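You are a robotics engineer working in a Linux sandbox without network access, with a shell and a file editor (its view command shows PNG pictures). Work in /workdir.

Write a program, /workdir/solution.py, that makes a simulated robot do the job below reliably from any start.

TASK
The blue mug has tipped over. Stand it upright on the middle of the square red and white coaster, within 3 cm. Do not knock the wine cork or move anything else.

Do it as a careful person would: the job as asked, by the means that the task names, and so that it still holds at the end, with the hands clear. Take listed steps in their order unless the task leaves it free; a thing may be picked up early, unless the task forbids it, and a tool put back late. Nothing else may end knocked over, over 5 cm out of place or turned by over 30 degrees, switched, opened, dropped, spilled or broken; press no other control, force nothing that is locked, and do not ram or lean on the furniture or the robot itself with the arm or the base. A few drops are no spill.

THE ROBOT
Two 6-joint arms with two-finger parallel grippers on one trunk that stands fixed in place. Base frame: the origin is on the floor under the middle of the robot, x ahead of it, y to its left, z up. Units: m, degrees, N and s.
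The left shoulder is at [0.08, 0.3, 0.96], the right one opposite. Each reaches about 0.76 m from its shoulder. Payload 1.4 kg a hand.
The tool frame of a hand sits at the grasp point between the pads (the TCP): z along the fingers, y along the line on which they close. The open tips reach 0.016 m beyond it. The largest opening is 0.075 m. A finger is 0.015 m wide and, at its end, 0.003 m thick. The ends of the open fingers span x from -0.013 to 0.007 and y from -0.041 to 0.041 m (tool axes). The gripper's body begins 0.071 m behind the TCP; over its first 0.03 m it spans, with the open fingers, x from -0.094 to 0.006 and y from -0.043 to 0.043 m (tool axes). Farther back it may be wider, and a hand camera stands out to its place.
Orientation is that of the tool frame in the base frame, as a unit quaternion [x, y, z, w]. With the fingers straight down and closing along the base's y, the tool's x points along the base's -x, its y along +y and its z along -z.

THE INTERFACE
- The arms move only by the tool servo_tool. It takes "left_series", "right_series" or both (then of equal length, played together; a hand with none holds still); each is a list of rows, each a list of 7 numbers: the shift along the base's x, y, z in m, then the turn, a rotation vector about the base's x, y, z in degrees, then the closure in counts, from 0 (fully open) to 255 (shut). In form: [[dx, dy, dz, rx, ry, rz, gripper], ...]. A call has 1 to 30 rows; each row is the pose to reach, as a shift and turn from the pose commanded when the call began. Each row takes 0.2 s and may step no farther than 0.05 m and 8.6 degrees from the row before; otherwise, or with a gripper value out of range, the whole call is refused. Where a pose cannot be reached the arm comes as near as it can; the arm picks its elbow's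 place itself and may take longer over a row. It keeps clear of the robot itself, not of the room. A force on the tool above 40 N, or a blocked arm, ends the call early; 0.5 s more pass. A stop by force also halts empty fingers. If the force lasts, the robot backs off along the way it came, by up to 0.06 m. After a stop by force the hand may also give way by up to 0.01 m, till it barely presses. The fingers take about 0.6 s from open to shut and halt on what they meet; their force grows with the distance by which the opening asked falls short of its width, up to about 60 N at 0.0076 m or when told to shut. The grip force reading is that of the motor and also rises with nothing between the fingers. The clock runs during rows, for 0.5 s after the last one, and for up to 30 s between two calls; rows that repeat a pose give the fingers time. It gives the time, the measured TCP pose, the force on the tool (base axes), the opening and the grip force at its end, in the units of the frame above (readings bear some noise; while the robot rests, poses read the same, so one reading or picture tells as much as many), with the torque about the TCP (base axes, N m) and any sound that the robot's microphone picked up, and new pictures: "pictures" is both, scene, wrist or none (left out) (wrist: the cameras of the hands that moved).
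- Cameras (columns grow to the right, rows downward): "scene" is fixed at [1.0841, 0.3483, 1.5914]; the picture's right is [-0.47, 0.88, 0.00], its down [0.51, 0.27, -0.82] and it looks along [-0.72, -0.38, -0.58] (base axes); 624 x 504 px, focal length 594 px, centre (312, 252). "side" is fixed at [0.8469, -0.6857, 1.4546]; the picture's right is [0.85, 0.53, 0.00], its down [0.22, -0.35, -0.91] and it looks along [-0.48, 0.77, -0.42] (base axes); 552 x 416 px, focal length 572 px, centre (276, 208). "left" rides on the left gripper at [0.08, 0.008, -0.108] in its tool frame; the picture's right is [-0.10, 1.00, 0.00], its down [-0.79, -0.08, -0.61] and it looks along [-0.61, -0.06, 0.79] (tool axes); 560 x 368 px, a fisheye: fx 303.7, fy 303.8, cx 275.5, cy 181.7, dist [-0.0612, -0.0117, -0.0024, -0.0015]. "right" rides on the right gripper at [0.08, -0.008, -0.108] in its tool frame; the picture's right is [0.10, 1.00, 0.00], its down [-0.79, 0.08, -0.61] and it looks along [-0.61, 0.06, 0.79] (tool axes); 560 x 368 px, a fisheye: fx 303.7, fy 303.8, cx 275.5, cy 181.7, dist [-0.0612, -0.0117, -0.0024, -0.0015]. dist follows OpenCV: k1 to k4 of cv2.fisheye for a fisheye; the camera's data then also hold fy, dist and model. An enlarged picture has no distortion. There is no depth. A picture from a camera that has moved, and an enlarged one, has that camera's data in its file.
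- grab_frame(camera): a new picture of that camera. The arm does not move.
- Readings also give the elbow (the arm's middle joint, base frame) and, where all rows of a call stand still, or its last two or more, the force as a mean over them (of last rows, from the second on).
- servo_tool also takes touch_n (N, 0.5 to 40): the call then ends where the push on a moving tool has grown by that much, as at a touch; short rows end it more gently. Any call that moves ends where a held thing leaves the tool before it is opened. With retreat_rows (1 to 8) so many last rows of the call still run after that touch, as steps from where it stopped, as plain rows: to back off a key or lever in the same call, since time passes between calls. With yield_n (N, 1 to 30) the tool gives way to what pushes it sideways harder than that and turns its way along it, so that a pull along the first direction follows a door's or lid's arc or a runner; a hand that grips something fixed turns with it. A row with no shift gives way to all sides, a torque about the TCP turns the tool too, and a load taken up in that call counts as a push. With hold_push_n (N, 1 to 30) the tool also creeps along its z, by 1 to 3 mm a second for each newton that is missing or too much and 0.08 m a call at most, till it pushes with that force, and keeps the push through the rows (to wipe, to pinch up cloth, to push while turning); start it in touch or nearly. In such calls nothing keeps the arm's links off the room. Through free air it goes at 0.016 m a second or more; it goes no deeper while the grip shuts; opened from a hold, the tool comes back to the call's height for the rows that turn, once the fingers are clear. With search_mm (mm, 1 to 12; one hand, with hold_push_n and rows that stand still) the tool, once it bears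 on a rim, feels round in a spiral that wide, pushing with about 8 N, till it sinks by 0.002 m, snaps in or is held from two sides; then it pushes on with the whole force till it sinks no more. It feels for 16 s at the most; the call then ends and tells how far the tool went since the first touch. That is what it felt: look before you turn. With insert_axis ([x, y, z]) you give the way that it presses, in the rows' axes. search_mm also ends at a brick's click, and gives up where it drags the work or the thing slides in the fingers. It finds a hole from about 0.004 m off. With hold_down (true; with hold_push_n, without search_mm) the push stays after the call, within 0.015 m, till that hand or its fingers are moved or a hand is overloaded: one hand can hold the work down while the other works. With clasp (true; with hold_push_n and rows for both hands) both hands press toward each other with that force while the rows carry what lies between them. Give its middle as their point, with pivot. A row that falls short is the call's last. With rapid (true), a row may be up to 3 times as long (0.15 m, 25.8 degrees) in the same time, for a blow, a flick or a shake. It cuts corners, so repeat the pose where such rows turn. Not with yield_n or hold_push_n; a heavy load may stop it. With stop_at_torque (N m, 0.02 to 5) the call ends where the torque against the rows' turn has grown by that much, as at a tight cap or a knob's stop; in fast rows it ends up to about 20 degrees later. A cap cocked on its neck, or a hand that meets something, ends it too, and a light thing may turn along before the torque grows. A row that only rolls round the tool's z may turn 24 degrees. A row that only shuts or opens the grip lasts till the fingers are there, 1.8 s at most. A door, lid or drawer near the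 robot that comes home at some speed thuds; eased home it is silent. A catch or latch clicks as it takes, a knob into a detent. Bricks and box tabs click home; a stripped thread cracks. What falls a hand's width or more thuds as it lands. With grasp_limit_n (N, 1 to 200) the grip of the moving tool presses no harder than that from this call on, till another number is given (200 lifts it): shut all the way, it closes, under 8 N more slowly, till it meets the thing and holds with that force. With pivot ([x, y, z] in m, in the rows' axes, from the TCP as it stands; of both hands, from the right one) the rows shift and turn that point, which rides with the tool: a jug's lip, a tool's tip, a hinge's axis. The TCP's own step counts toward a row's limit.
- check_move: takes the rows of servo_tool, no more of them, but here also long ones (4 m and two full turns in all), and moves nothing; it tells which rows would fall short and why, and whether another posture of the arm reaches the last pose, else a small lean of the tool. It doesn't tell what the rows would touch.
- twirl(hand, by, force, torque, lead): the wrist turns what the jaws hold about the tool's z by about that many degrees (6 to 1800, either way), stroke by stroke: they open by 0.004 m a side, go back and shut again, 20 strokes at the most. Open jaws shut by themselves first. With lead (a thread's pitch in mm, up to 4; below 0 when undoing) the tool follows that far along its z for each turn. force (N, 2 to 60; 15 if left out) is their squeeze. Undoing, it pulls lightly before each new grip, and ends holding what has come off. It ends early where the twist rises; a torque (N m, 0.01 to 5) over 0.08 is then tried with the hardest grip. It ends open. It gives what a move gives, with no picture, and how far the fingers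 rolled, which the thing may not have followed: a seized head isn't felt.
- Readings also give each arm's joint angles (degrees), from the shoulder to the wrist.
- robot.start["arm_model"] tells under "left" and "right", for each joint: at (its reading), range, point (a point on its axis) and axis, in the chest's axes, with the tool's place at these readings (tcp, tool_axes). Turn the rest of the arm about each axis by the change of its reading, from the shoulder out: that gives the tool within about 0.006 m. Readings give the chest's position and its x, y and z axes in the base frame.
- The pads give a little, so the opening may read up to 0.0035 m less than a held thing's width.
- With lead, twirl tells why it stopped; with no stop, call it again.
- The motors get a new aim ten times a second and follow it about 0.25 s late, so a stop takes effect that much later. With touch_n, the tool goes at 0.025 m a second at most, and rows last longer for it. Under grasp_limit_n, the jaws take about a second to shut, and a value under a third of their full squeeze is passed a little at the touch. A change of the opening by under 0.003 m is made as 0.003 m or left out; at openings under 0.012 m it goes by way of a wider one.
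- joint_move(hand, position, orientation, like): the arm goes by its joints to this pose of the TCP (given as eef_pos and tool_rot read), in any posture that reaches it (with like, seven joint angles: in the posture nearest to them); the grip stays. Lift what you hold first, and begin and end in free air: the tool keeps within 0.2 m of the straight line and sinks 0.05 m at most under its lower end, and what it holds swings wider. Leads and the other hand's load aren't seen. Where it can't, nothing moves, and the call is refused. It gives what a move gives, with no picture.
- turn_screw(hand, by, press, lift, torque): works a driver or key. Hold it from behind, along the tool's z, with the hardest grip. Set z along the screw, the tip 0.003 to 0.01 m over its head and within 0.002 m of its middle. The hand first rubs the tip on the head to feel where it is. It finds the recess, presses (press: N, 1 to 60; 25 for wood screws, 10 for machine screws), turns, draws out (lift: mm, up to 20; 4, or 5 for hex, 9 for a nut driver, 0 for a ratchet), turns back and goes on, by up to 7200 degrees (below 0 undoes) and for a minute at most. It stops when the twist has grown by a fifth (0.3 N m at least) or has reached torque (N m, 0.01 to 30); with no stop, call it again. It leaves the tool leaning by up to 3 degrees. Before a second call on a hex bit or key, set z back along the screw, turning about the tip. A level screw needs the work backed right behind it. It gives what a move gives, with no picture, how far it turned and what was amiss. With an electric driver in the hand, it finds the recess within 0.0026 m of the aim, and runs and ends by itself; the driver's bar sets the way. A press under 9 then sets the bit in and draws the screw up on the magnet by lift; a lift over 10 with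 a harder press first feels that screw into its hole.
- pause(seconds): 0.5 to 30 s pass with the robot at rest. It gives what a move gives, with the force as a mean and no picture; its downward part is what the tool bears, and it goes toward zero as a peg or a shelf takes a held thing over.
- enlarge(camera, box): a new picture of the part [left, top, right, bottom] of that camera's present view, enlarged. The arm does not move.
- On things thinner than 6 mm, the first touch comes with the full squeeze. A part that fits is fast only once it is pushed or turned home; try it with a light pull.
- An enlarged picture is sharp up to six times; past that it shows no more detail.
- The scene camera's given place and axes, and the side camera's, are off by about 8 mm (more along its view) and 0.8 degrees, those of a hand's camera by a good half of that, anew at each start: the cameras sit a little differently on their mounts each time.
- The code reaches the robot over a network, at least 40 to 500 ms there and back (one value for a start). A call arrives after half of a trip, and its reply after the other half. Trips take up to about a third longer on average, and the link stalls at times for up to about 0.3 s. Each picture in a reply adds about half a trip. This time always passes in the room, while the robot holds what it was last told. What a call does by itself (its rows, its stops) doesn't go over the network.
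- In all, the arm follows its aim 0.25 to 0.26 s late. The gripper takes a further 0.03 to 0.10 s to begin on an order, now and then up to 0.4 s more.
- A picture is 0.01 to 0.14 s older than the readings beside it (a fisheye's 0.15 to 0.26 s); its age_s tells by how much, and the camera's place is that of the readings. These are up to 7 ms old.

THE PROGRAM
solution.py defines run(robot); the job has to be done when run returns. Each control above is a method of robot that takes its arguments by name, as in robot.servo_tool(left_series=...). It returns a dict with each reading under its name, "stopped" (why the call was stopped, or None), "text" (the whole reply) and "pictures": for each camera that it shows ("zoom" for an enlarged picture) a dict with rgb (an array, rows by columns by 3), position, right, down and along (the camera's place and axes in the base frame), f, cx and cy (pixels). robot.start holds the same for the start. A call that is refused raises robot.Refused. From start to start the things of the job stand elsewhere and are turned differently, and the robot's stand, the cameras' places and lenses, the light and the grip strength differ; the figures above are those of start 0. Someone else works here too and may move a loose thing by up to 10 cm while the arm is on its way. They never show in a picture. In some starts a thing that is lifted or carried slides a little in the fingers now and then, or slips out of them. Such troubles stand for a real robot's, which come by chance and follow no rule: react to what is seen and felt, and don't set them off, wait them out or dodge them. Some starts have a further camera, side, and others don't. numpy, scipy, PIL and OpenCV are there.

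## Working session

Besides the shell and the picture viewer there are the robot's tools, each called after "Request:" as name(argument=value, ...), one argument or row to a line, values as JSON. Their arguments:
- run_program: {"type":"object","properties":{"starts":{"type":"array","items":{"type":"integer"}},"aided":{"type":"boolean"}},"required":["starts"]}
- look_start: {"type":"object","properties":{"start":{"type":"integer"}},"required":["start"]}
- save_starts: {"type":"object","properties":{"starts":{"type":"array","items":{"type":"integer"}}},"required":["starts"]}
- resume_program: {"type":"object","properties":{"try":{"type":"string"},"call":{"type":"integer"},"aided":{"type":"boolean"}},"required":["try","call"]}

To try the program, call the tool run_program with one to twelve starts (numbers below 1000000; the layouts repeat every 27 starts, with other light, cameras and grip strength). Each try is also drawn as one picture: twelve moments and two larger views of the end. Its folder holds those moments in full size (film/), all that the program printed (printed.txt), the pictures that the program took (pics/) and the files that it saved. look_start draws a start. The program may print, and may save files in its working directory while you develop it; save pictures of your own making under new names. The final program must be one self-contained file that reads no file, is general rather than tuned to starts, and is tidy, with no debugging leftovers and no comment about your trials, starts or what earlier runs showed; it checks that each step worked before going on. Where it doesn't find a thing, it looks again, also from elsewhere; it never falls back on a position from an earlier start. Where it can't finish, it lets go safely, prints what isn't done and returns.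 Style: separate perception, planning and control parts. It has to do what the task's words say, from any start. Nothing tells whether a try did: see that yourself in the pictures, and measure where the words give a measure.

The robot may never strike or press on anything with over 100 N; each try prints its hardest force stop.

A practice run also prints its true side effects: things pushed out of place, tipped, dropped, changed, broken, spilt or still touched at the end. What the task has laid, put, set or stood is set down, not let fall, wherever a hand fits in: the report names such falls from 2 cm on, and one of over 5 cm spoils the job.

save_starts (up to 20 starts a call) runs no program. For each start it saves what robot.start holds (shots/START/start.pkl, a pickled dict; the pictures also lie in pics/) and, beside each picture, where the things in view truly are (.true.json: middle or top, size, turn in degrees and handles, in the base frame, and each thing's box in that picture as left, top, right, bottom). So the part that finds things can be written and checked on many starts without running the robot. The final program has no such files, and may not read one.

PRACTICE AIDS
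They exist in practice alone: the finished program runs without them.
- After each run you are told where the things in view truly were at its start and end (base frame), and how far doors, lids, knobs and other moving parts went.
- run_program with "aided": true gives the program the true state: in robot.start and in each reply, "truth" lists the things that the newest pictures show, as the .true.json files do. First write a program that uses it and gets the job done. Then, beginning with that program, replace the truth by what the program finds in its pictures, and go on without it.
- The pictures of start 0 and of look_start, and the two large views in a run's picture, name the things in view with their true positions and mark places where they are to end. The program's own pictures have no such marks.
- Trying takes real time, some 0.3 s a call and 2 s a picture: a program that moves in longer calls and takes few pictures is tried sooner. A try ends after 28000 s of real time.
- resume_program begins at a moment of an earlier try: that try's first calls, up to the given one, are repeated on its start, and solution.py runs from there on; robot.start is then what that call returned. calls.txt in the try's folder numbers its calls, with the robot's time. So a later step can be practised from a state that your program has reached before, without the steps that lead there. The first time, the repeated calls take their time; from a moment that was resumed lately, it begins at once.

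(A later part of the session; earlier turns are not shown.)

```bash
cd /workdir && ls && wc -l parts/* parts_v2/* && diff -r parts parts_v2
```

```text
__pycache__
build.py
built.py
cl.py
crops.py
dev.py
edit.py
exp_common.py
feas.py
grid.py
kin.py
kin0.py
mk_bench.py
mk_surveys.py
montage.py
old
parts
parts_v1
parts_v2
pics
reg.py
runs
sheet.py
shots
solution.py
solution_v1_44tries.py
solution_v2.py
spy.py
start0
t_bare.py
t_bare2.py
t_bench.py
t_bot.py
t_col.py
t_cork2.py
t_cork3.py
t_cork4.py
t_cork5.py
t_foot.py
t_front.py
t_mock.py
t_mouth.py
t_moved.py
t_mug.py
t_over.py
t_own.py
t_plan.py
t_posts.py
t_prop.py
t_refresh.py
t_reg.py
t_shape.py
t_things.py
t_track.py
t_upright.py
t_x.py
tr.sh
trace_run.py
v
vd.py
vlog.py
xl.py
    25 parts/0_head.py
   213 parts/1_geometry.py
   503 parts/2_perception.py
   249 parts/3_planning.py
   113 parts/4_control.py
   210 parts/5_task.py
    25 parts_v2/0_head.py
   213 parts_v2/1_geometry.py
   503 parts_v2/2_perception.py
   225 parts_v2/3_planning.py
   113 parts_v2/4_control.py
   210 parts_v2/5_task.py
  2602 total
diff -r parts/3_planning.py parts_v2/3_planning.py
6d5
< HANDLE_PINCH, HANDLE_LIP = np.array([0.053, -0.008, 0.0815]), 0.012
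16c15
<     """A hold on the mug: by which arm, the tool's pose in the mug's frame, and the joint path toward it."""
---
>     """A hold on the rim: by which arm, the tool's pose in the mug's frame, and the joint path toward it."""
56,71d54
< def handle_grip(lean, side, mouthward):
<     """The tool's pose in the mug's frame for a pinch on the handle's upper arm, from one side of the loop.
< 
<     One finger goes through the loop; the fingers' straight edges face the mug's body.
<     """
<     R = turn(0, -side * mouthward) @ turn(2, side * lean) @ frame([0, -side, 0], [-1, 0, 0])
<     return pose(R, HANDLE_PINCH * [1, side, 1] - FINGERTIP * R[:, 2])
< 
< 
< def lip(grip):
<     """Normal and distance of the plane that the fingertips have to pass: the mouth, or the loop's side."""
<     on_handle = np.abs(grip[..., 2, 1]) > 0.7
<     sideways = np.multiply.outer(np.sign(grip[..., 1, 2]), [0, -1, 0])
<     return np.where(on_handle[..., None], sideways, UP), np.where(on_handle, HANDLE_LIP, MUG_HEIGHT)
< 
< 
73,75c56,57
<     """How far past the lip the fingertips are."""
<     normal, distance = lip(grip)
<     return distance - np.sum(normal * (grip[..., :3, 3] + FINGERTIP * grip[..., :3, 2]), -1)
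---
>     """How far past the rim the fingertips are."""
>     return MUG_HEIGHT - grip[..., 2, 3] - FINGERTIP * grip[..., 2, 2]
79c61
<     """The grip moved back along the finger's wedge until the tips are this clear of the lip."""
---
>     """The grip moved back along the finger's wedge until the tips are this clear of the rim."""
81c63
<     length = (pinch_depth(grip) + clearance) / np.maximum(np.sum(back * lip(grip)[0], -1), 0.5)
---
>     length = (pinch_depth(grip) + clearance) / np.maximum(back[..., 2], 0.5)
86c68
<     """The tool's poses on the way in: for a first look, before the lip, and at the pinch."""
---
>     """The tool's poses on the way in: for a first look, before the mouth, and at the pinch."""
161c143
<     """The pinches on the rim that keep clear of the handle, and how awkward each is."""
---
>     """All pinches that keep clear of the handle, and how awkward each is."""
173,178d154
< def handle_grips():
<     """The pinches on the handle, and how awkward each is: more so than any roomy one on the rim."""
<     options = list(product(np.radians([0, 10]), (1, -1), np.radians([-15, 0, 15])))
<     return np.array([handle_grip(*option) for option in options]), 30 + 8 * np.array(options)[:, 2] ** 2
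< 
< 
181c157
<     grips, awkward = map(np.concatenate, zip(rim_grips(layout.mug), handle_grips()))
---
>     grips, awkward = rim_grips(layout.mug)
diff -r parts/5_task.py parts_v2/5_task.py
195c195
<         if np.hypot(*grip[:2, 3]) < 0.085 and -0.02 < pinch_depth(grip) < 0.05:
---
>         if np.hypot(*grip[:2, 3]) < 0.07 and -0.02 < pinch_depth(grip) < 0.05:
```

```bash
cd /workdir && cat parts/3_planning.py
```

```text
# ======================================================================
# Planning
# ======================================================================

PINCH_DEPTH, PINCH_SPAN = 0.028, 0.042
HANDLE_PINCH, HANDLE_LIP = np.array([0.053, -0.008, 0.0815]), 0.012
FINGER_WEDGE = np.radians(40)
ENTRY_OPENING, RELEASE_OPENING = 0.048, 0.036
CARRY_HEIGHT = 0.024
HANDLE_SHARE = 0.019
TOO_COSTLY = 100.0


@dataclass
class Pinch:
    """A hold on the mug: by which arm, the tool's pose in the mug's frame, and the joint path toward it."""
    hand: str
    grip: np.ndarray
    path: np.ndarray
    reaches_goal: bool


def lookout(kin, target):
    """Joint values that raise a hand and show its camera the counter round a target."""
    away = np.asarray(target) - kin.base[:2]
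    shoulder, elbow, pitch = (np.interp(np.linalg.norm(away), [0.42, 0.69, 0.93], values)
                              for values in ([-20, 0, 0], [0, -27, -32], [82, 81, 78]))
    return np.array([np.arctan2(away[1], away[0]), *np.radians([shoulder, elbow, pitch, 0, 0])])


def off_centre(mug, coaster):
    """How far the mug's axis, or its middle with the handle, is from the coaster's middle."""
    middles = apply(mug, np.array([[0, 0, 0], [HANDLE_SHARE, 0, 0]]))
    return np.linalg.norm(middles[:, :2] - coaster, axis=1).max()


def rim_grip(angle, lean, side):
    """The tool's pose in the mug's frame for a pinch at this angle round the rim.

    The tool leans about its closing line. What the wedge-shaped finger has inside
    the mug is centred on the wall, and kept narrow enough to lie against it.
    """
    outward = radial(angle)
    across = np.cross(side * outward, -UP)
    z = -UP * np.cos(lean) - across * np.sin(lean)
    x = np.cross(side * outward, z)
    tip = FINGERTIP * z
    slopes = np.tan(lean), np.tan(min(lean - FINGER_WEDGE, 0))
    spread = slopes[0] - slopes[1]
    depth = min(PINCH_DEPTH, PINCH_SPAN / spread)
    middle = tip @ across + depth * np.mean(slopes) + 0.0033 * np.sin(lean) * min(spread, 1)
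    p = outward * (MUG_RADIUS - 0.005) - across * middle + UP * (MUG_HEIGHT - depth - tip[2])
    return pose(np.column_stack([x, side * outward, z]), p)


def handle_grip(lean, side, mouthward):
    """The tool's pose in the mug's frame for a pinch on the handle's upper arm, from one side of the loop.

    One finger goes through the loop; the fingers' straight edges face the mug's body.
    """
    R = turn(0, -side * mouthward) @ turn(2, side * lean) @ frame([0, -side, 0], [-1, 0, 0])
    return pose(R, HANDLE_PINCH * [1, side, 1] - FINGERTIP * R[:, 2])


def lip(grip):
    """Normal and distance of the plane that the fingertips have to pass: the mouth, or the loop's side."""
    on_handle = np.abs(grip[..., 2, 1]) > 0.7
    sideways = np.multiply.outer(np.sign(grip[..., 1, 2]), [0, -1, 0])
    return np.where(on_handle[..., None], sideways, UP), np.where(on_handle, HANDLE_LIP, MUG_HEIGHT)


def pinch_depth(grip):
    """How far past the lip the fingertips are."""
    normal, distance = lip(grip)
    return distance - np.sum(normal * (grip[..., :3, 3] + FINGERTIP * grip[..., :3, 2]), -1)


def drawn_out(grip, clearance):
    """The grip moved back along the finger's wedge until the tips are this clear of the lip."""
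    back = grip[..., :3, :3] @ [-np.sin(FINGER_WEDGE / 2), 0, -np.cos(FINGER_WEDGE / 2)]
    length = (pinch_depth(grip) + clearance) / np.maximum(np.sum(back * lip(grip)[0], -1), 0.5)
    return shifted(grip, back * length[..., None])


def approach_poses(mug, grip):
    """The tool's poses on the way in: for a first look, before the lip, and at the pinch."""
    look = shifted(mug @ drawn_out(grip, 0.032), UP * 0.03 * (1 - mug[2, 2]))
    return np.stack([look, mug @ drawn_out(grip, 0.012), mug @ grip], -3)


def room(middles, radii, posts):
    """Least distance from balls to upright cylinders (x, y, radius, top)."""
    least = np.full(middles.shape[:-2], 1.0)
    for x, y, radius, top in posts:
        out, over = np.hypot(middles[..., 0] - x, middles[..., 1] - y) - radius, middles[..., 2] - top
        distance = np.hypot(np.maximum(out, 0), np.maximum(over, 0)) + np.minimum(np.maximum(out, over), 0)
        least = np.minimum(least, (distance - radii).min(-1))
    return least


def tightness(margin, ample):
    """A cost that is nothing where a margin is ample and too much where it is used up."""
    return 0.4 * np.maximum(ample - margin, 0) ** 2 / (ample * np.maximum(margin, ample / 1000))


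def posture_cost(kin, q, opening, posts, ample=0.055):
    middles, radii = kin.balls(q, opening)
    return (tightness(kin.margin(q), np.radians(20))
            + tightness((middles[..., 2] - radii).min(-1) - COUNTER - 0.003, 0.03)
            + 4 * tightness(room(middles, radii, posts) - 0.006, ample))


def tool_cost(kin, tools, opening, posts):
    q, spare = kin.inverse(tools)
    return posture_cost(kin, q, opening, posts) + tightness(spare, 0.05)


def holding_cost(kin, mugs, grip, posts):
    load = room(apply(mugs, MUG_BALLS[:, :3]), MUG_BALLS[:, 3], posts)
    return tool_cost(kin, mugs @ grip, 0.008, posts) + 4 * tightness(load - 0.002, 0.05)


def mug_posts(mug):
    """The mug as an obstacle."""
    balls = apply(mug, MUG_BALLS[:, :3])
    axis = apply(mug, np.outer([0.01, 0.0475, 0.085], UP))
    radius = MUG_RADIUS - 0.012 * (1 - abs(mug[2, 2]))
    return ([(x, y, radius, balls[:, 2].max()) for x, y, _ in axis]
            + [(x, y, 0.005, z + 0.005) for x, y, z in apply(mug, HANDLE_LINE)])


def best_stand(kin, grip, spot, posts):
    """The easiest way for this grip to stand the mug at a spot, and its cost.

    The mug is set a little off toward the side without the handle, so that it
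    is central both with and without it.
    """
    swings = np.radians(np.arange(-100, 101, 10))
    away = np.arctan2(spot[1] - kin.base[1], spot[0] - kin.base[0])
    yaws = away + swings - np.arctan2(grip[1, 2], grip[0, 2])
    mugs = pose(turn(2, yaws), np.append(spot, COUNTER) - radial(yaws) * HANDLE_SHARE / 3)
    low = holding_cost(kin, mugs, grip, posts)
    high = tool_cost(kin, mugs @ drawn_out(grip, 0.02), RELEASE_OPENING, posts)
    cost = np.maximum(low, high) + 0.1 * swings ** 2
    return mugs[np.argmin(cost)], cost.min()


def plan_transit(kin, start, end, opening, posts):
    """The freest joint path for the empty hand, straight or bowed, and whether it is clear."""
    s = np.linspace(0, 1, 41)[:, None]
    bows = np.random.default_rng(0).normal(size=(400, 2, 6)) * np.radians([10, 16, 14, 18, 12, 12])
    bows *= np.linspace(0, 1.5, len(bows))[:, None, None]
    paths = (start + s * (end - start)
             + bows[:, :1] * np.sin(np.pi * s) + 0.5 * bows[:, 1:] * np.sin(2 * np.pi * s))
    cost = posture_cost(kin, paths, opening, posts, ample=0.09)
    best = np.argmin(cost[:, 1:].mean(1) + 0.1 * np.abs(np.diff(paths, axis=1)).sum((1, 2)))
    return paths[best], cost[best, 3:].max() < TOO_COSTLY


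def rim_grips(mug):
    """The pinches on the rim that keep clear of the handle, and how awkward each is."""
    lying = mug_tilt(mug) > np.radians(45)
    top = np.arctan2(mug[2, 1], mug[2, 0]) if lying else 0.0
    options = [(offset, lean, side) for offset in np.radians(np.arange(-180, 180, 15))
               for lean in np.radians([0, 10, 20, 30, 35, 40, 45, 50, 55, 60, 65]) for side in (1, -1)
               if np.cos(top + offset) < np.cos(np.radians(50))]
    grips = np.array([rim_grip(top + offset, lean, side) for offset, lean, side in options])
    offsets, leans, _ = np.array(options).T
    return grips, (((leans - np.radians(30)) / np.radians(35)) ** 2 + lying * 0.6 * offsets ** 2
                   + 150 * (PINCH_DEPTH - pinch_depth(grips)))


def handle_grips():
    """The pinches on the handle, and how awkward each is: more so than any roomy one on the rim."""
    options = list(product(np.radians([0, 10]), (1, -1), np.radians([-15, 0, 15])))
    return np.array([handle_grip(*option) for option in options]), 30 + 8 * np.array(options)[:, 2] ** 2


def plan_pinch(arms, layout):
    """The best pinch that either arm has a clear way to, or None."""
    grips, awkward = map(np.concatenate, zip(rim_grips(layout.mug), handle_grips()))
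    approaches = approach_poses(layout.mug, grips)
    options = []
    for arm in arms:
        costs = tool_cost(arm.kin, approaches, ENTRY_OPENING, layout.posts).max(-1) + awkward
        for i in np.argsort(costs)[:40]:
            if costs[i] < TOO_COSTLY:
                stand = best_stand(arm.kin, grips[i], layout.coaster, layout.posts)[1]
                options.append((costs[i] + min(stand, 20.0), arm, i, stand < TOO_COSTLY))
    for _, arm, i, reaches_goal in sorted(options, key=lambda option: option[0])[:20]:
        path, clear = plan_transit(arm.kin, arm.q, arm.kin.inverse(approaches[i, 0])[0], ENTRY_OPENING,
                                   layout.posts + mug_posts(layout.mug))
        if clear:
            return Pinch(arm.hand, grips[i], path, reaches_goal)
    return None


def carry_path(start, end, bow, height):
    """Mug poses from start to over end, low over the counter and bowed to one side."""
    s = np.linspace(0, 1, 25)
    A, B = (pose(T[:3, :3], mug_middle(T)) for T in (start, end))
    aside = np.cross(UP, unit(B[:3, 3] - A[:3, 3] + [1e-6, 0, 0]))
    mugs = shifted(between(A, B, s), np.outer(bow * np.sin(np.pi * s), aside))
    mugs = shifted(mugs, -mugs[:, :3, 2] * MUG_HEIGHT / 2)
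    return at_height(mugs, CARRY_HEIGHT + (height - CARRY_HEIGHT) * np.minimum(1, 3 * np.sin(np.pi * s)))


def path_cost(kin, mugs, grip, layout):
    """What a way costs; it may begin as tight as it has to, but not twist the arm round."""
    cost = holding_cost(kin, mugs, grip, layout.posts)
    cost = np.where(cost <= cost[0], np.minimum(cost, 10.0), cost)
    jump = np.abs(np.diff(kin.inverse(mugs @ grip)[0], axis=0)).max()
    unknown = 1 - layout.bareness(mug_middle(mugs))
    return (cost.max() + cost.mean()) / 2 + 2 * unknown.mean() + TOO_COSTLY * (jump > np.radians(25))


def plan_delivery(kin, grip, layout):
    """The mug's poses on the best way to hover over the coaster, or None."""
    end, cost = best_stand(kin, grip, layout.coaster, layout.posts)
    ways = [(carry_path(layout.mug, end, bow, height), 5 * abs(bow) + 30 * (height - CARRY_HEIGHT))
            for bow in (0, -0.03, 0.03, -0.06, 0.06, -0.1, 0.1) for height in (CARRY_HEIGHT, 0.06)]
    costs = [path_cost(kin, mugs, grip, layout) + extra for mugs, extra in ways]
    return ways[np.argmin(costs)][0] if max(cost, min(costs)) < TOO_COSTLY else None


def plan_righting(kin, grip, layout):
    """The mug's poses as it is turned upright over a bare spot well inside the counter, or None."""
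    spots = counter_grid(0.02).reshape(-1, 3)[:, :2]
    away = np.linalg.norm(spots - mug_middle(layout.mug)[:2], axis=1)
    to_go = np.linalg.norm(spots - layout.coaster, axis=1)
    drawbacks = (3 * (away + to_go) + 0.5 * (to_go < 0.09) + 5 * (1 - layout.bareness(spots))
                 + 3 * tightness(spots[:, 0] - layout.front - 0.03, 0.11))
    best, least = None, TOO_COSTLY
    for i in np.argsort(drawbacks)[:300]:
        if drawbacks[i] >= least:
            break
        end, cost = best_stand(kin, grip, spots[i], layout.posts)
        if drawbacks[i] + cost < least:
            mugs = carry_path(layout.mug, end, 0, CARRY_HEIGHT)
            cost += drawbacks[i] + path_cost(kin, mugs, grip, layout)
            if cost < least:
                best, least = mugs, cost
    return best


def strides(mugs):
    """A way cut into parts short enough to check the hold between them."""
    steps = np.array([gap(A, B) for A, B in zip(mugs, mugs[1:])]).sum(0)
    return np.array_split(mugs[1:], int(np.ceil(max(steps[0] / 0.075, steps[1] / np.radians(35), 1))))
```

```bash
cd /workdir && cat parts/0_head.py parts/1_geometry.py
```

```text
"""Stand the tipped blue mug upright on the middle of the red and white coaster.

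The mug is wider than the jaws, so a hand pinches its wall at the rim, turns it
upright low over the counter and sets it down. The other hand's camera and the
fixed cameras watch. Units are metres and radians, in the base frame.
"""
from contextlib import suppress
from copy import copy
from dataclasses import dataclass
from itertools import combinations, product

import cv2
import numpy as np
from scipy.optimize import least_squares
from scipy.spatial.transform import Rotation

COUNTER = 0.90
MUG_RADIUS, MUG_HEIGHT = 0.039, 0.095
COASTER_SIDE, COASTER_THICKNESS = 0.094, 0.002
CORK_RADIUS, CORK_HEIGHT = 0.011, 0.038
BOTTLE_RADIUS, BOTTLE_SHOULDER, BOTTLE_NECK, BOTTLE_HEIGHT = 0.038, 0.22, 0.016, 0.30
FRUIT_RADIUS, FRUIT_TOP = 0.04, 0.08
MAX_OPENING, FINGERTIP = 0.075, 0.016
HANDS = ("left", "right")
UP = np.array([0.0, 0.0, 1.0])
# ======================================================================
# Geometry
# ======================================================================

def unit(v):
    v = np.asarray(v, float)
    return v / np.linalg.norm(v, axis=-1, keepdims=True)


def turn(axis, angle):
    """Rotation matrices about the x (0), y (1) or z (2) axis."""
    angle = np.asarray(angle, float)
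    i, j = (axis + 1) % 3, (axis + 2) % 3
    R = np.zeros(angle.shape + (3, 3))
    R[..., axis, axis] = 1
    R[..., i, i] = R[..., j, j] = np.cos(angle)
    R[..., j, i] = np.sin(angle)
    R[..., i, j] = -np.sin(angle)
    return R


def from_rotvec(v):
    return Rotation.from_rotvec(v).as_matrix()


def to_rotvec(R):
    return Rotation.from_matrix(R).as_rotvec()


def best_turn(vectors, targets):
    """The rotation that takes vectors nearest to their targets."""
    U, _, V = np.linalg.svd(targets.T @ vectors)
    return U @ np.diag([1, 1, np.linalg.det(U @ V)]) @ V


def frame(z, x):
    """The rotation with this z axis whose x axis lies nearest to x."""
    z = unit(z)
    x = unit(np.asarray(x, float) - z * np.dot(x, z))
    return np.column_stack([x, np.cross(z, x), z])


def pose(R, p):
    R, p = np.asarray(R, float), np.asarray(p, float)
    T = np.zeros(np.broadcast_shapes(R.shape[:-2], p.shape[:-1]) + (4, 4))
    T[..., :3, :3], T[..., :3, 3], T[..., 3, 3] = R, p, 1
    return T


def shifted(T, offset):
    return pose(T[..., :3, :3], T[..., :3, 3] + offset)


def apply(T, points):
    return points @ np.swapaxes(T[..., :3, :3], -1, -2) + T[..., None, :3, 3]


def nudged(T, change):
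    """A pose shifted by change[:3] and turned about its own origin by change[3:]."""
    return pose(from_rotvec(change[3:]) @ T[:3, :3], T[:3, 3] + change[:3])


def change_between(A, B):
    """The nudge that takes pose A to pose B."""
    return np.r_[B[:3, 3] - A[:3, 3], to_rotvec(B[:3, :3] @ A[:3, :3].T)]


def between(A, B, shares):
    """Poses at these shares of the straight way from A to B."""
    shares = np.asarray(shares, float)[:, None]
    R = from_rotvec(shares * to_rotvec(B[:3, :3] @ A[:3, :3].T)) @ A[:3, :3]
    return pose(R, A[:3, 3] + shares * (B[:3, 3] - A[:3, 3]))


def gap(A, B):
    """Distance and angle between two poses."""
    return np.linalg.norm(change_between(A, B).reshape(2, 3), axis=1)


def radial(angle):
    return turn(2, angle)[..., 0]


def circle(radius, z, count):
    return radius * radial(np.linspace(0, 2 * np.pi, count, endpoint=False)) + z * UP


# The mug's frame: origin in the middle of its foot, z toward the mouth, x toward the handle.
MUG_TAPER, FOOT_RADIUS, FOOT_ROUNDING = 0.016, 0.033, 0.0045
HANDLE_DROOP = np.radians(26)
HANDLE_HALF_WIDTHS = np.array([0.0036, 0.006, 0.0036])
HANDLE_LINE = np.array([[0.040, 0, 0.079], [0.049, 0, 0.083], [0.060, 0, 0.079], [0.069, 0, 0.069],
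                        [0.072, 0, 0.056], [0.069, 0, 0.042], [0.062, 0, 0.028], [0.052, 0, 0.019],
                        [0.040, 0, 0.014]])
MUG_BALLS = np.vstack(
    [np.column_stack([circle(radius - 0.002, z, 16), np.full(16, 0.002)])
     for radius, z in ((0.036, 0.002), (0.038, 0.047), (MUG_RADIUS, 0.093))]
    + [np.column_stack([HANDLE_LINE[1:-1], np.full(7, 0.005)])])
END_OVER_END = pose(turn(0, np.pi), UP * MUG_HEIGHT)


def mug_middle(mug):
    return mug[..., :3, 3] + mug[..., :3, 2] * MUG_HEIGHT / 2


def mug_tilt(mug):
    return np.arccos(np.clip(mug[2, 2], -1, 1))


def mug_height(mug):
    """Height of the mug's lowest point over the counter."""
    return (apply(mug, MUG_BALLS[:, :3])[..., 2] - MUG_BALLS[:, 3]).min(-1) - COUNTER


def at_height(mug, height):
    return shifted(mug, np.asarray(height - mug_height(mug))[..., None] * UP)


def hand_balls(opening):
    """The hand with its camera as balls (x, y, z, radius) in the tool frame."""
    half = opening / 2
    finger = [(0.0, 0.012, 0.004), (-0.002, -0.008, 0.007), (-0.018, -0.008, 0.007),
              (-0.004, -0.03, 0.009), (-0.034, -0.03, 0.009),
              (-0.005, -0.056, 0.011), (-0.045, -0.056, 0.011), (-0.083, -0.056, 0.011)]
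    balls = [(x, side * (half + r), z, r) for x, z, r in finger for side in (-1, 1)]
    balls += [(x, y, -0.076, 0.012) for x in (-0.082, -0.044, -0.006) for y in (-0.032, 0, 0.032)]
    balls += [(-0.044, 0, z, 0.032) for z in (-0.1, -0.13, -0.16, -0.185)]
    balls += [(-0.08, 0, -0.1, 0.018), (0.095, 0, -0.125, 0.018),
              (0.06, 0, -0.125, 0.008), (0.02, 0, -0.125, 0.008)]
    return np.array(balls)


class Kinematics:
    """One arm: base yaw, shoulder, elbow, wrist pitch, wrist yaw and roll.

    The joint values count from the posture with the upper arm vertical and the
    rest of the arm pointing ahead.
    """
    JOINTS = [0, 1, 3, 4, 5, 6]
    ZERO = np.array([0.0, 0, 90, 0, 90, 0])
    AXES = np.eye(3)[[2, 1, 1, 1, 2, 0]]

    def __init__(self, start, hand):
        model = start["arm_model"][hand]
        T, points, axes = pose(np.eye(3), start["chest position"]), [], []
        for joint, zero in zip(self.JOINTS, self.ZERO):
            point, axis = np.array(model["point"][joint]), unit(model["axis"][joint])
            points.append(apply(T, point[None])[0])
            axes.append(T[:3, :3] @ axis)
            R = from_rotvec(axis * np.radians(zero - model["at"][joint]))
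            T = T @ pose(R, point - R @ point)
        tool = T @ pose(np.array(model["tool_axes"]).T, model["tcp"])
        wrist = np.array([points[4][0], points[0][1], points[3][2]])
        self.signs = np.sign(np.sum(np.array(axes) * self.AXES, axis=1))
        self.base = np.array([points[0][0], points[0][1], points[1][2]])
        self.shoulder_offset = points[1][0] - points[0][0]
        self.upper_arm = points[2][2] - points[1][2]
        self.forearm = (points[3] - points[2]) * [1, 0, 1]
        self.link = wrist[0] - points[3][0]
        self.tool_axes = np.round(tool[:3, :3])
        self.wrist_in_tool = self.tool_axes.T @ (wrist - tool[:3, 3])
        ends = np.radians(np.array(model["range"])[self.JOINTS].T - self.ZERO) * self.signs
        self.low, self.high = ends.min(0), ends.max(0)

    def chain(self, q):
        """The tool's pose, the joints' places and the wrist link's rotation."""
        q = np.asarray(q, float)
        yaw = turn(2, q[..., 0])
        upper = yaw @ turn(1, q[..., 1])
        fore = upper @ turn(1, q[..., 2])
        link = fore @ turn(1, q[..., 3])
        R = link @ turn(2, q[..., 4]) @ turn(0, q[..., 5]) @ self.tool_axes
        shoulder = self.base + yaw[..., 0] * self.shoulder_offset
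        elbow = shoulder + upper[..., 2] * self.upper_arm
        knuckle = elbow + fore @ self.forearm
        wrist = knuckle + link[..., 0] * self.link
        return pose(R, wrist - R @ self.wrist_in_tool), (shoulder, elbow, knuckle, wrist), link

    def forward(self, q):
        return self.chain(q)[0]

    def inverse(self, T):
        """Joint values for tool poses, and how much reach is left over."""
        R = T[..., :3, :3]
        wrist = T[..., :3, 3] + R @ self.wrist_in_tool - self.base
        base_yaw = np.arctan2(wrist[..., 1], wrist[..., 0])
        local = turn(2, -base_yaw) @ R
        yaw = np.arcsin(np.clip(local[..., 1, 2], -1, 1))
        pitch = np.arctan2(-local[..., 2, 2], local[..., 0, 2])
        out = np.hypot(wrist[..., 0], wrist[..., 1]) - self.shoulder_offset - self.link * np.cos(pitch)
        rise = wrist[..., 2] + self.link * np.sin(pitch)
        a, b, span = self.upper_arm, np.linalg.norm(self.forearm), np.hypot(out, rise)
        c = np.clip(span, 0.05, a + b)
        shoulder = np.arctan2(out, rise) - np.arccos(np.clip((a * a + c * c - b * b) / (2 * a * c), -1, 1))
        elbow = (np.arcsin(np.clip((a * a + b * b - c * c) / (2 * a * b), -1, 1))
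                 + np.arctan2(self.forearm[2], self.forearm[0]))
        rest = np.swapaxes(turn(1, pitch) @ turn(2, yaw), -1, -2) @ local @ self.tool_axes.T
        roll = np.arctan2(rest[..., 2, 1], rest[..., 1, 1])
        return np.stack([base_yaw, shoulder, elbow, pitch - shoulder - elbow, yaw, roll], -1), a + b - span

    def margin(self, q):
        return np.minimum(q - self.low, self.high - q).min(-1)

    def balls(self, q, opening):
        """The whole arm as balls: their middles and their radii."""
        tool, (shoulder, elbow, knuckle, wrist), link = self.chain(q)
        hand = hand_balls(opening)
        links = [wrist + link[..., 2] * 0.055, (wrist + knuckle) / 2 + link[..., 2] * 0.03]
        links += [knuckle + (elbow - knuckle) * s for s in np.linspace(0, 1, 6)]
        links += [elbow + (shoulder - elbow) * s for s in (0.2, 0.4, 0.6)]
        radii = [0.04, 0.04, 0.045, 0.035, 0.035, 0.04, 0.045, 0.055, 0.045, 0.04, 0.04]
        return (np.concatenate([apply(tool, hand[:, :3]), np.stack(links, -2)], -2),
                np.concatenate([hand[:, 3], radii]))
```

```bash
cd /workdir && cat parts/4_control.py parts/5_task.py; cat t_x.py
```

```text
# ======================================================================
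# Control
# ======================================================================

class Arm:
    """Drives one arm along joint paths, making up for its friction and its sag.

    The bias is what the hand's camera has shown the tool's reading to be off by.
    """
    DEAD_BAND = np.radians([0.15, 0.5, 0.5, 0.35, 0.25, 0.3])
    ROW_TIME, ROW_TURN = 0.2, np.radians(6.0)
    GRIP_FORCES = (4, 16, 200)

    def __init__(self, robot, hand):
        self.robot, self.hand = robot, hand
        self.kin = Kinematics(robot.start, hand)
        self.reply = robot.start
        self.closure = 0
        self.bias = np.zeros(6)
        self.rebase()

    @property
    def reading(self):
        R = Rotation.from_quat(self.reply[self.hand + "_tool_rot"]).as_matrix()
        return pose(R, self.reply[self.hand + "_eef_pos"])

    @property
    def tool(self):
        return nudged(self.reading, self.bias)

    @property
    def q(self):
        return self.kin.inverse(self.tool)[0]

    @property
    def opening(self):
        return self.reply[self.hand + "_opening"]

    def calibrate(self, view):
        """Take over the correction that a view of this hand's camera has been given."""
        self.bias = change_between(self.reading, view.pose @ np.linalg.inv(view.read) @ self.reading)

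    def rebase(self):
        """Take the arm's present place for the one that is commanded."""
        self.aim = self.reading
        self.drag = np.zeros(6)

    def send(self, aims, **options):
        """One call through these commanded poses; False if it was stopped."""
        rows = [[float(v) for v in (*(T[:3, 3] - self.aim[:3, 3]),
                                    *np.degrees(to_rotvec(T[:3, :3] @ self.aim[:3, :3].T)))]
                + [self.closure] for T in aims]
        self.reply = self.robot.servo_tool(**{self.hand + "_series": rows}, pictures="none", **options)
        self.aim = aims[-1]
        if self.reply["stopped"]:
            self.rebase()
        return not self.reply["stopped"]

    def rows_to(self, start, end, speed):
        distance, angle = gap(start, end)
        count = int(np.ceil(max(distance / (speed * self.ROW_TIME), angle / self.ROW_TURN, 1e-6)))
        return list(between(start, end, np.arange(1, count + 1) / count))

    def pace(self, path, speed):
        """The joint path cut into steps of one row each."""
        tools = self.kin.forward(path)
        steps = np.array([gap(A, B) for A, B in zip(tools, tools[1:])])
        rows = np.maximum(steps[:, 0] / (speed * self.ROW_TIME), steps[:, 1] / self.ROW_TURN)
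        rows = np.maximum(rows, np.abs(np.diff(path, axis=0)).max(1) / self.ROW_TURN) / 0.8
        clock = np.concatenate([[0], np.cumsum(rows + 1e-6)])
        ticks = np.linspace(0, clock[-1], int(np.ceil(clock[-1])) + 1)[1:]
        return np.column_stack([np.interp(ticks, clock, joint) for joint in path.T])

    def follow(self, path, speed, stride=20):
        """Follow a joint path, measuring the sag anew after each stride of rows."""
        steps = self.pace(np.vstack([self.q, path]), speed)
        for part in np.array_split(steps, int(np.ceil(len(steps) / stride))):
            last = self.q
            sag = self.kin.inverse(self.aim)[0] - last - self.drag
            aims = [self.aim]
            for q in part:
                self.drag = np.clip(self.drag + 2 * (q - last), -self.DEAD_BAND, self.DEAD_BAND)
                command = np.clip(q + sag + self.drag, self.kin.low + 0.02, self.kin.high - 0.02)
                aims += self.rows_to(aims[-1], self.kin.forward(command), min(1.5 * speed, 0.24))
                last = q
            for first in range(1, len(aims), 30):
                if not self.send(aims[first:first + 30]):
                    return False
        return True

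    def move_line(self, target, speed, tolerance=None, tries=3):
        """Move the tool straight to a pose; with a tolerance, correct what is left over."""
        for _ in range(tries):
            line = between(self.tool, target, np.linspace(0, 1, 9)[1:])
            if not self.follow(self.kin.inverse(line)[0], speed):
                return False
            distance, angle = gap(self.tool, target)
            if tolerance is None or (distance < tolerance and angle < np.radians(2.5)):
                break
        return True

    def preset_opening(self, opening):
        """Have the fingers take this opening with the next move."""
        self.closure = int(round(255 * (1 - opening / MAX_OPENING)))

    def set_opening(self, opening):
        self.preset_opening(opening)
        return self.send([self.aim] * 3)

    def squeeze(self):
        """Shut the fingers with a force that grows by steps, so that the mug settles without a jerk."""
        self.preset_opening(0.0)
        return all(self.send([self.aim] * 2, grasp_limit_n=force) for force in self.GRIP_FORCES)
# ======================================================================
# The job
# ======================================================================

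ATTEMPTS = 12
SEARCH_TARGETS = [(0.55, 0.1), (0.5, 0.3), (0.55, -0.15), (0.72, 0.15), (0.42, 0.0)]
LOAD_SAG = 0.012
LEAST_DEPTH = 0.014
WALL_OPENINGS = 0.0015, 0.018


class Job:
    """Looks, picks the mug up, rights it, sets it on the coaster and looks again, until it stands there."""

    def __init__(self, robot):
        self.arms = {hand: Arm(robot, hand) for hand in HANDS}
        self.eyes = Eyes(robot)
        self.layout = None
        self.arm = None
        self.grip = None

    def do(self):
        """Gives what isn't done, or None when the job is."""
        places = self.eyes.first_glance()
        for arm in self.arms.values():
            arm.move_line(shifted(arm.tool, UP * 0.07), 0.15)
        for attempt in range(ATTEMPTS + 1):
            if not self.survey(places):
                return "the mug and the coaster could not both be found"
            places = [mug_middle(self.layout.mug)[:2], self.layout.coaster]
            fault = self.fault()
            if fault is None or attempt == ATTEMPTS:
                return fault
            pinch = plan_pinch(self.arms.values(), self.layout)
            if pinch is None:
                places = [SEARCH_TARGETS[attempt % len(SEARCH_TARGETS)]]
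                continue
            self.arm = self.arms[pinch.hand]
            if self.reach(pinch) and self.pick_up(pinch):
                self.carry(pinch)
            self.let_go()

    def fault(self):
        """What the latest survey shows to be amiss, or None."""
        mug = self.layout.mug
        if mug_tilt(mug) > np.radians(8):
            return "the mug does not stand upright"
        if off_centre(mug, self.layout.coaster) > 0.025:
            return "the mug stands, but not on the middle of the coaster"
        return None

    def survey(self, places):
        """Raise both hands and look, toward the given places first; True if enough was seen."""
        found = False
        for target in ([np.mean(places, axis=0)] if places else []) + SEARCH_TARGETS:
            posts = self.layout.posts + mug_posts(self.layout.mug) if self.layout else []
            for arm in self.arms.values():
                end = lookout(arm.kin, target)
                if np.abs(end - arm.q).max() > np.radians(8):
                    arm.preset_opening(MAX_OPENING)
                    arm.follow(plan_transit(arm.kin, arm.q, end, MAX_OPENING, posts)[0], 0.2)
                    arm.bias = np.zeros(6)
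            layout = self.eyes.survey()
            if layout:
                if self.layout:
                    layout.corks = layout.corks or self.layout.corks
                    layout.bottles = layout.bottles or self.layout.bottles
                    layout.fruit = layout.fruit or self.layout.fruit
                self.layout, found = layout, True
                if (layout.corks and layout.bottles) or self.fault() is None:
                    break
        return found

    def undisturbed(self, views, path):
        """Whether the mug still rests where it did and no cork has come near this joint path."""
        corks = self.layout.refresh_corks(views)
        free = room(*self.arm.kin.balls(path, ENTRY_OPENING), corks).min() > 0.04
        return not self.layout.refresh_mug(views) and free

    def sight(self, path):
        """Find the hand's true place by the resting mug; False if things aren't where they were."""
        views = self.eyes.watch(self.arm.hand)
        if not self.undisturbed(views, path):
            return False
        own = self.eyes.own_view(self.arm)
        mug = fit_mug(self.layout.mug, KNOWN, views, own)
        if not shows_mug(own, mug):
            return False
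        self.arm.calibrate(own)
        self.layout.mug = mug
        return True

    def reach(self, pinch):
        """Bring the open fingers astride the mug's wall; True if they are."""
        arm = self.arm
        approach = approach_poses(self.layout.mug, pinch.grip)[1:]
        way_in = arm.kin.inverse(approach)[0]
        arm.preset_opening(ENTRY_OPENING)
        for first, last in ((1, 22), (22, 34)):
            if not arm.follow(pinch.path[first:last], 0.15):
                return False
            if not self.undisturbed(self.eyes.watch(arm.hand), np.vstack([pinch.path[last:], way_in])):
                return False
        if not (arm.follow(pinch.path[last:], 0.1) and self.sight(way_in)):
            return False
        for target in approach:
            for _ in range(3):
                if not (arm.move_line(target, 0.05, 0.003, tries=2) and self.sight(way_in)):
                    return False
                if gap(arm.tool, target)[0] < 0.005:
                    break
            if gap(arm.tool, target)[0] > 0.010:
                return False
        return True

    def track(self):
        """Measure the held mug and the hand anew; gives the watching views, or None if the mug is gone."""
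        arm = self.arm
        views = self.eyes.watch(arm.hand)
        mug, own = find_held_mug(arm.tool @ np.linalg.inv(self.grip), views, self.eyes.own_view(arm))
        if arm.opening < WALL_OPENINGS[0] or not shows_mug(own, mug):
            return None
        arm.calibrate(own)
        self.layout.mug, self.grip = mug, np.linalg.inv(mug) @ arm.tool
        return views

    def pick_up(self, pinch):
        """Shut the fingers and lift; True if the mug hangs in a sound pinch."""
        arm = self.arm
        self.grip = pinch.grip
        if not (arm.squeeze() and WALL_OPENINGS[0] < arm.opening < WALL_OPENINGS[1]):
            return False
        rise = CARRY_HEIGHT + LOAD_SAG
        for _ in range(4):
            if not arm.move_line(shifted(arm.tool, UP * rise), 0.06) or self.track() is None:
                return False
            if pinch_depth(self.grip) < LEAST_DEPTH:
                return False
            rise = CARRY_HEIGHT - mug_height(self.layout.mug)
            if rise < 0.008:
                return True
        return False

    def convey(self, way):
        """Take the mug along a way, or until something has moved; False if the hold doesn't last."""
        arm, layout = self.arm, self.layout
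        for part in strides(way):
            if not arm.follow(arm.kin.inverse(part @ self.grip)[0], 0.09):
                return False
            views = self.track()
            if views is None:
                return False
            if mug_tilt(part[-1]) < np.radians(10) and mug_height(part[-1]) < CARRY_HEIGHT + 0.005:
                if pinch_depth(self.grip) < LEAST_DEPTH:
                    return False
                if any([layout.refresh_coaster(views), layout.refresh_corks(views)]):
                    break
        return True

    def carry(self, pinch):
        """Right the mug and bring it over the coaster, as far as the hold and the arm allow."""
        kin, layout = self.arm.kin, self.layout
        if mug_tilt(layout.mug) > np.radians(20) or not pinch.reaches_goal:
            way = plan_righting(kin, self.grip, layout)
            if way is None or not self.convey(way):
                return
        for _ in range(6):
            if off_centre(layout.mug, layout.coaster) < 0.019 and mug_tilt(layout.mug) < np.radians(4):
                return
            way = plan_delivery(kin, self.grip, layout)
            if way is None or not self.convey(way):
                return

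    def set_down(self):
        """Lower what is held until it rests on what lies below."""
        arm = self.arm
        for _ in range(3):
            if arm.opening < WALL_OPENINGS[0]:
                return
            height = mug_height(arm.tool @ np.linalg.inv(self.grip))
            arm.move_line(shifted(arm.tool, -UP * max(height, 0.002)), 0.03)
            if self.track() is None or mug_height(self.layout.mug) < 0.006:
                return

    def let_go(self):
        """Set the mug down if it is held, open, and draw the fingers out of its mouth."""
        arm = self.arm
        if arm is None:
            return
        if self.grip is not None:
            self.set_down()
            arm.set_opening(RELEASE_OPENING)
        mug = self.layout.mug
        grip = np.linalg.inv(mug) @ arm.tool
        if np.hypot(*grip[:2, 3]) < 0.085 and -0.02 < pinch_depth(grip) < 0.05:
            arm.move_line(mug @ drawn_out(grip, 0.025), 0.06)
        if mug_tilt(mug) > np.radians(45):
            arm.move_line(shifted(arm.tool, UP * 0.04), 0.08)
        self.arm = self.grip = None


def run(robot):
    job = Job(robot)
    try:
        undone = job.do()
    except robot.Refused as refusal:
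        undone = f"the robot refused a call ({refusal})"
        with suppress(robot.Refused):
            job.let_go()
    print("The mug stands on the middle of the coaster." if undone is None else f"Not done: {undone}.")
from dev import *
from multiprocessing import Pool
S=load('01234')
class Rb:start=start(11)
arms=[S.Arm(Rb,h) for h in S.HANDS]
for a in arms:
    q=S.lookout(a.kin,(.57,-.05));T=a.kin.forward(q);a.reply=dict(a.reply,**{a.hand+'_eef_pos':T[:3,3],a.hand+'_tool_rot':S.Rotation.from_matrix(T[:3,:3]).as_quat()})
print(np.degrees([arms[0].kin.low,arms[0].kin.high]).round())
for o in [(0,1,0),(.17,1,0),(0,1,.26),(.17,-1,.26)]:g=S.handle_grip(*o);print(o,g[:3].round(3).tolist(),S.pinch_depth(g),S.drawn_out(g,.012)[:3,3])
rest=S.resting_mugs()
def job(a):
    x,y=a;out=[]
    for fam in (0,1):
        s=''
        for M in rest[fam][9:]:
            M=S.shifted(M,[x,y,0]);L=S.Layout(M,np.array([.52,.12]),[(.56,.3,.011,.938)],[(.77,.07,.038,1.12),(.77,.07,.016,1.2)],[(.56,-.31,.04,.98)],np.ones((160,265),np.float32))
            p=S.plan_pinch(arms,L)
            if p is None:s+='.';continue
            h=abs(p.grip[2,1])>.7;k=arms[S.HANDS.index(p.hand)].kin
            s+=('-' if not h else p.hand[0].upper() if S.plan_righting(k,p.grip,L) is not None else p.hand[0])
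        out.append(s)
    return x,y,out
print('mouth bearing',[int(round(np.degrees(np.arctan2(M[1,2],M[0,2])))) for M in rest[0][9:]],rest[0][18][:3,0],rest[1][18][:3,0])
with Pool(2) as p:
    for r in p.map(job,[(x,y) for x in(.5,.58,.66,.73) for y in(-.17,-.08,.02)]):print(*r)
```

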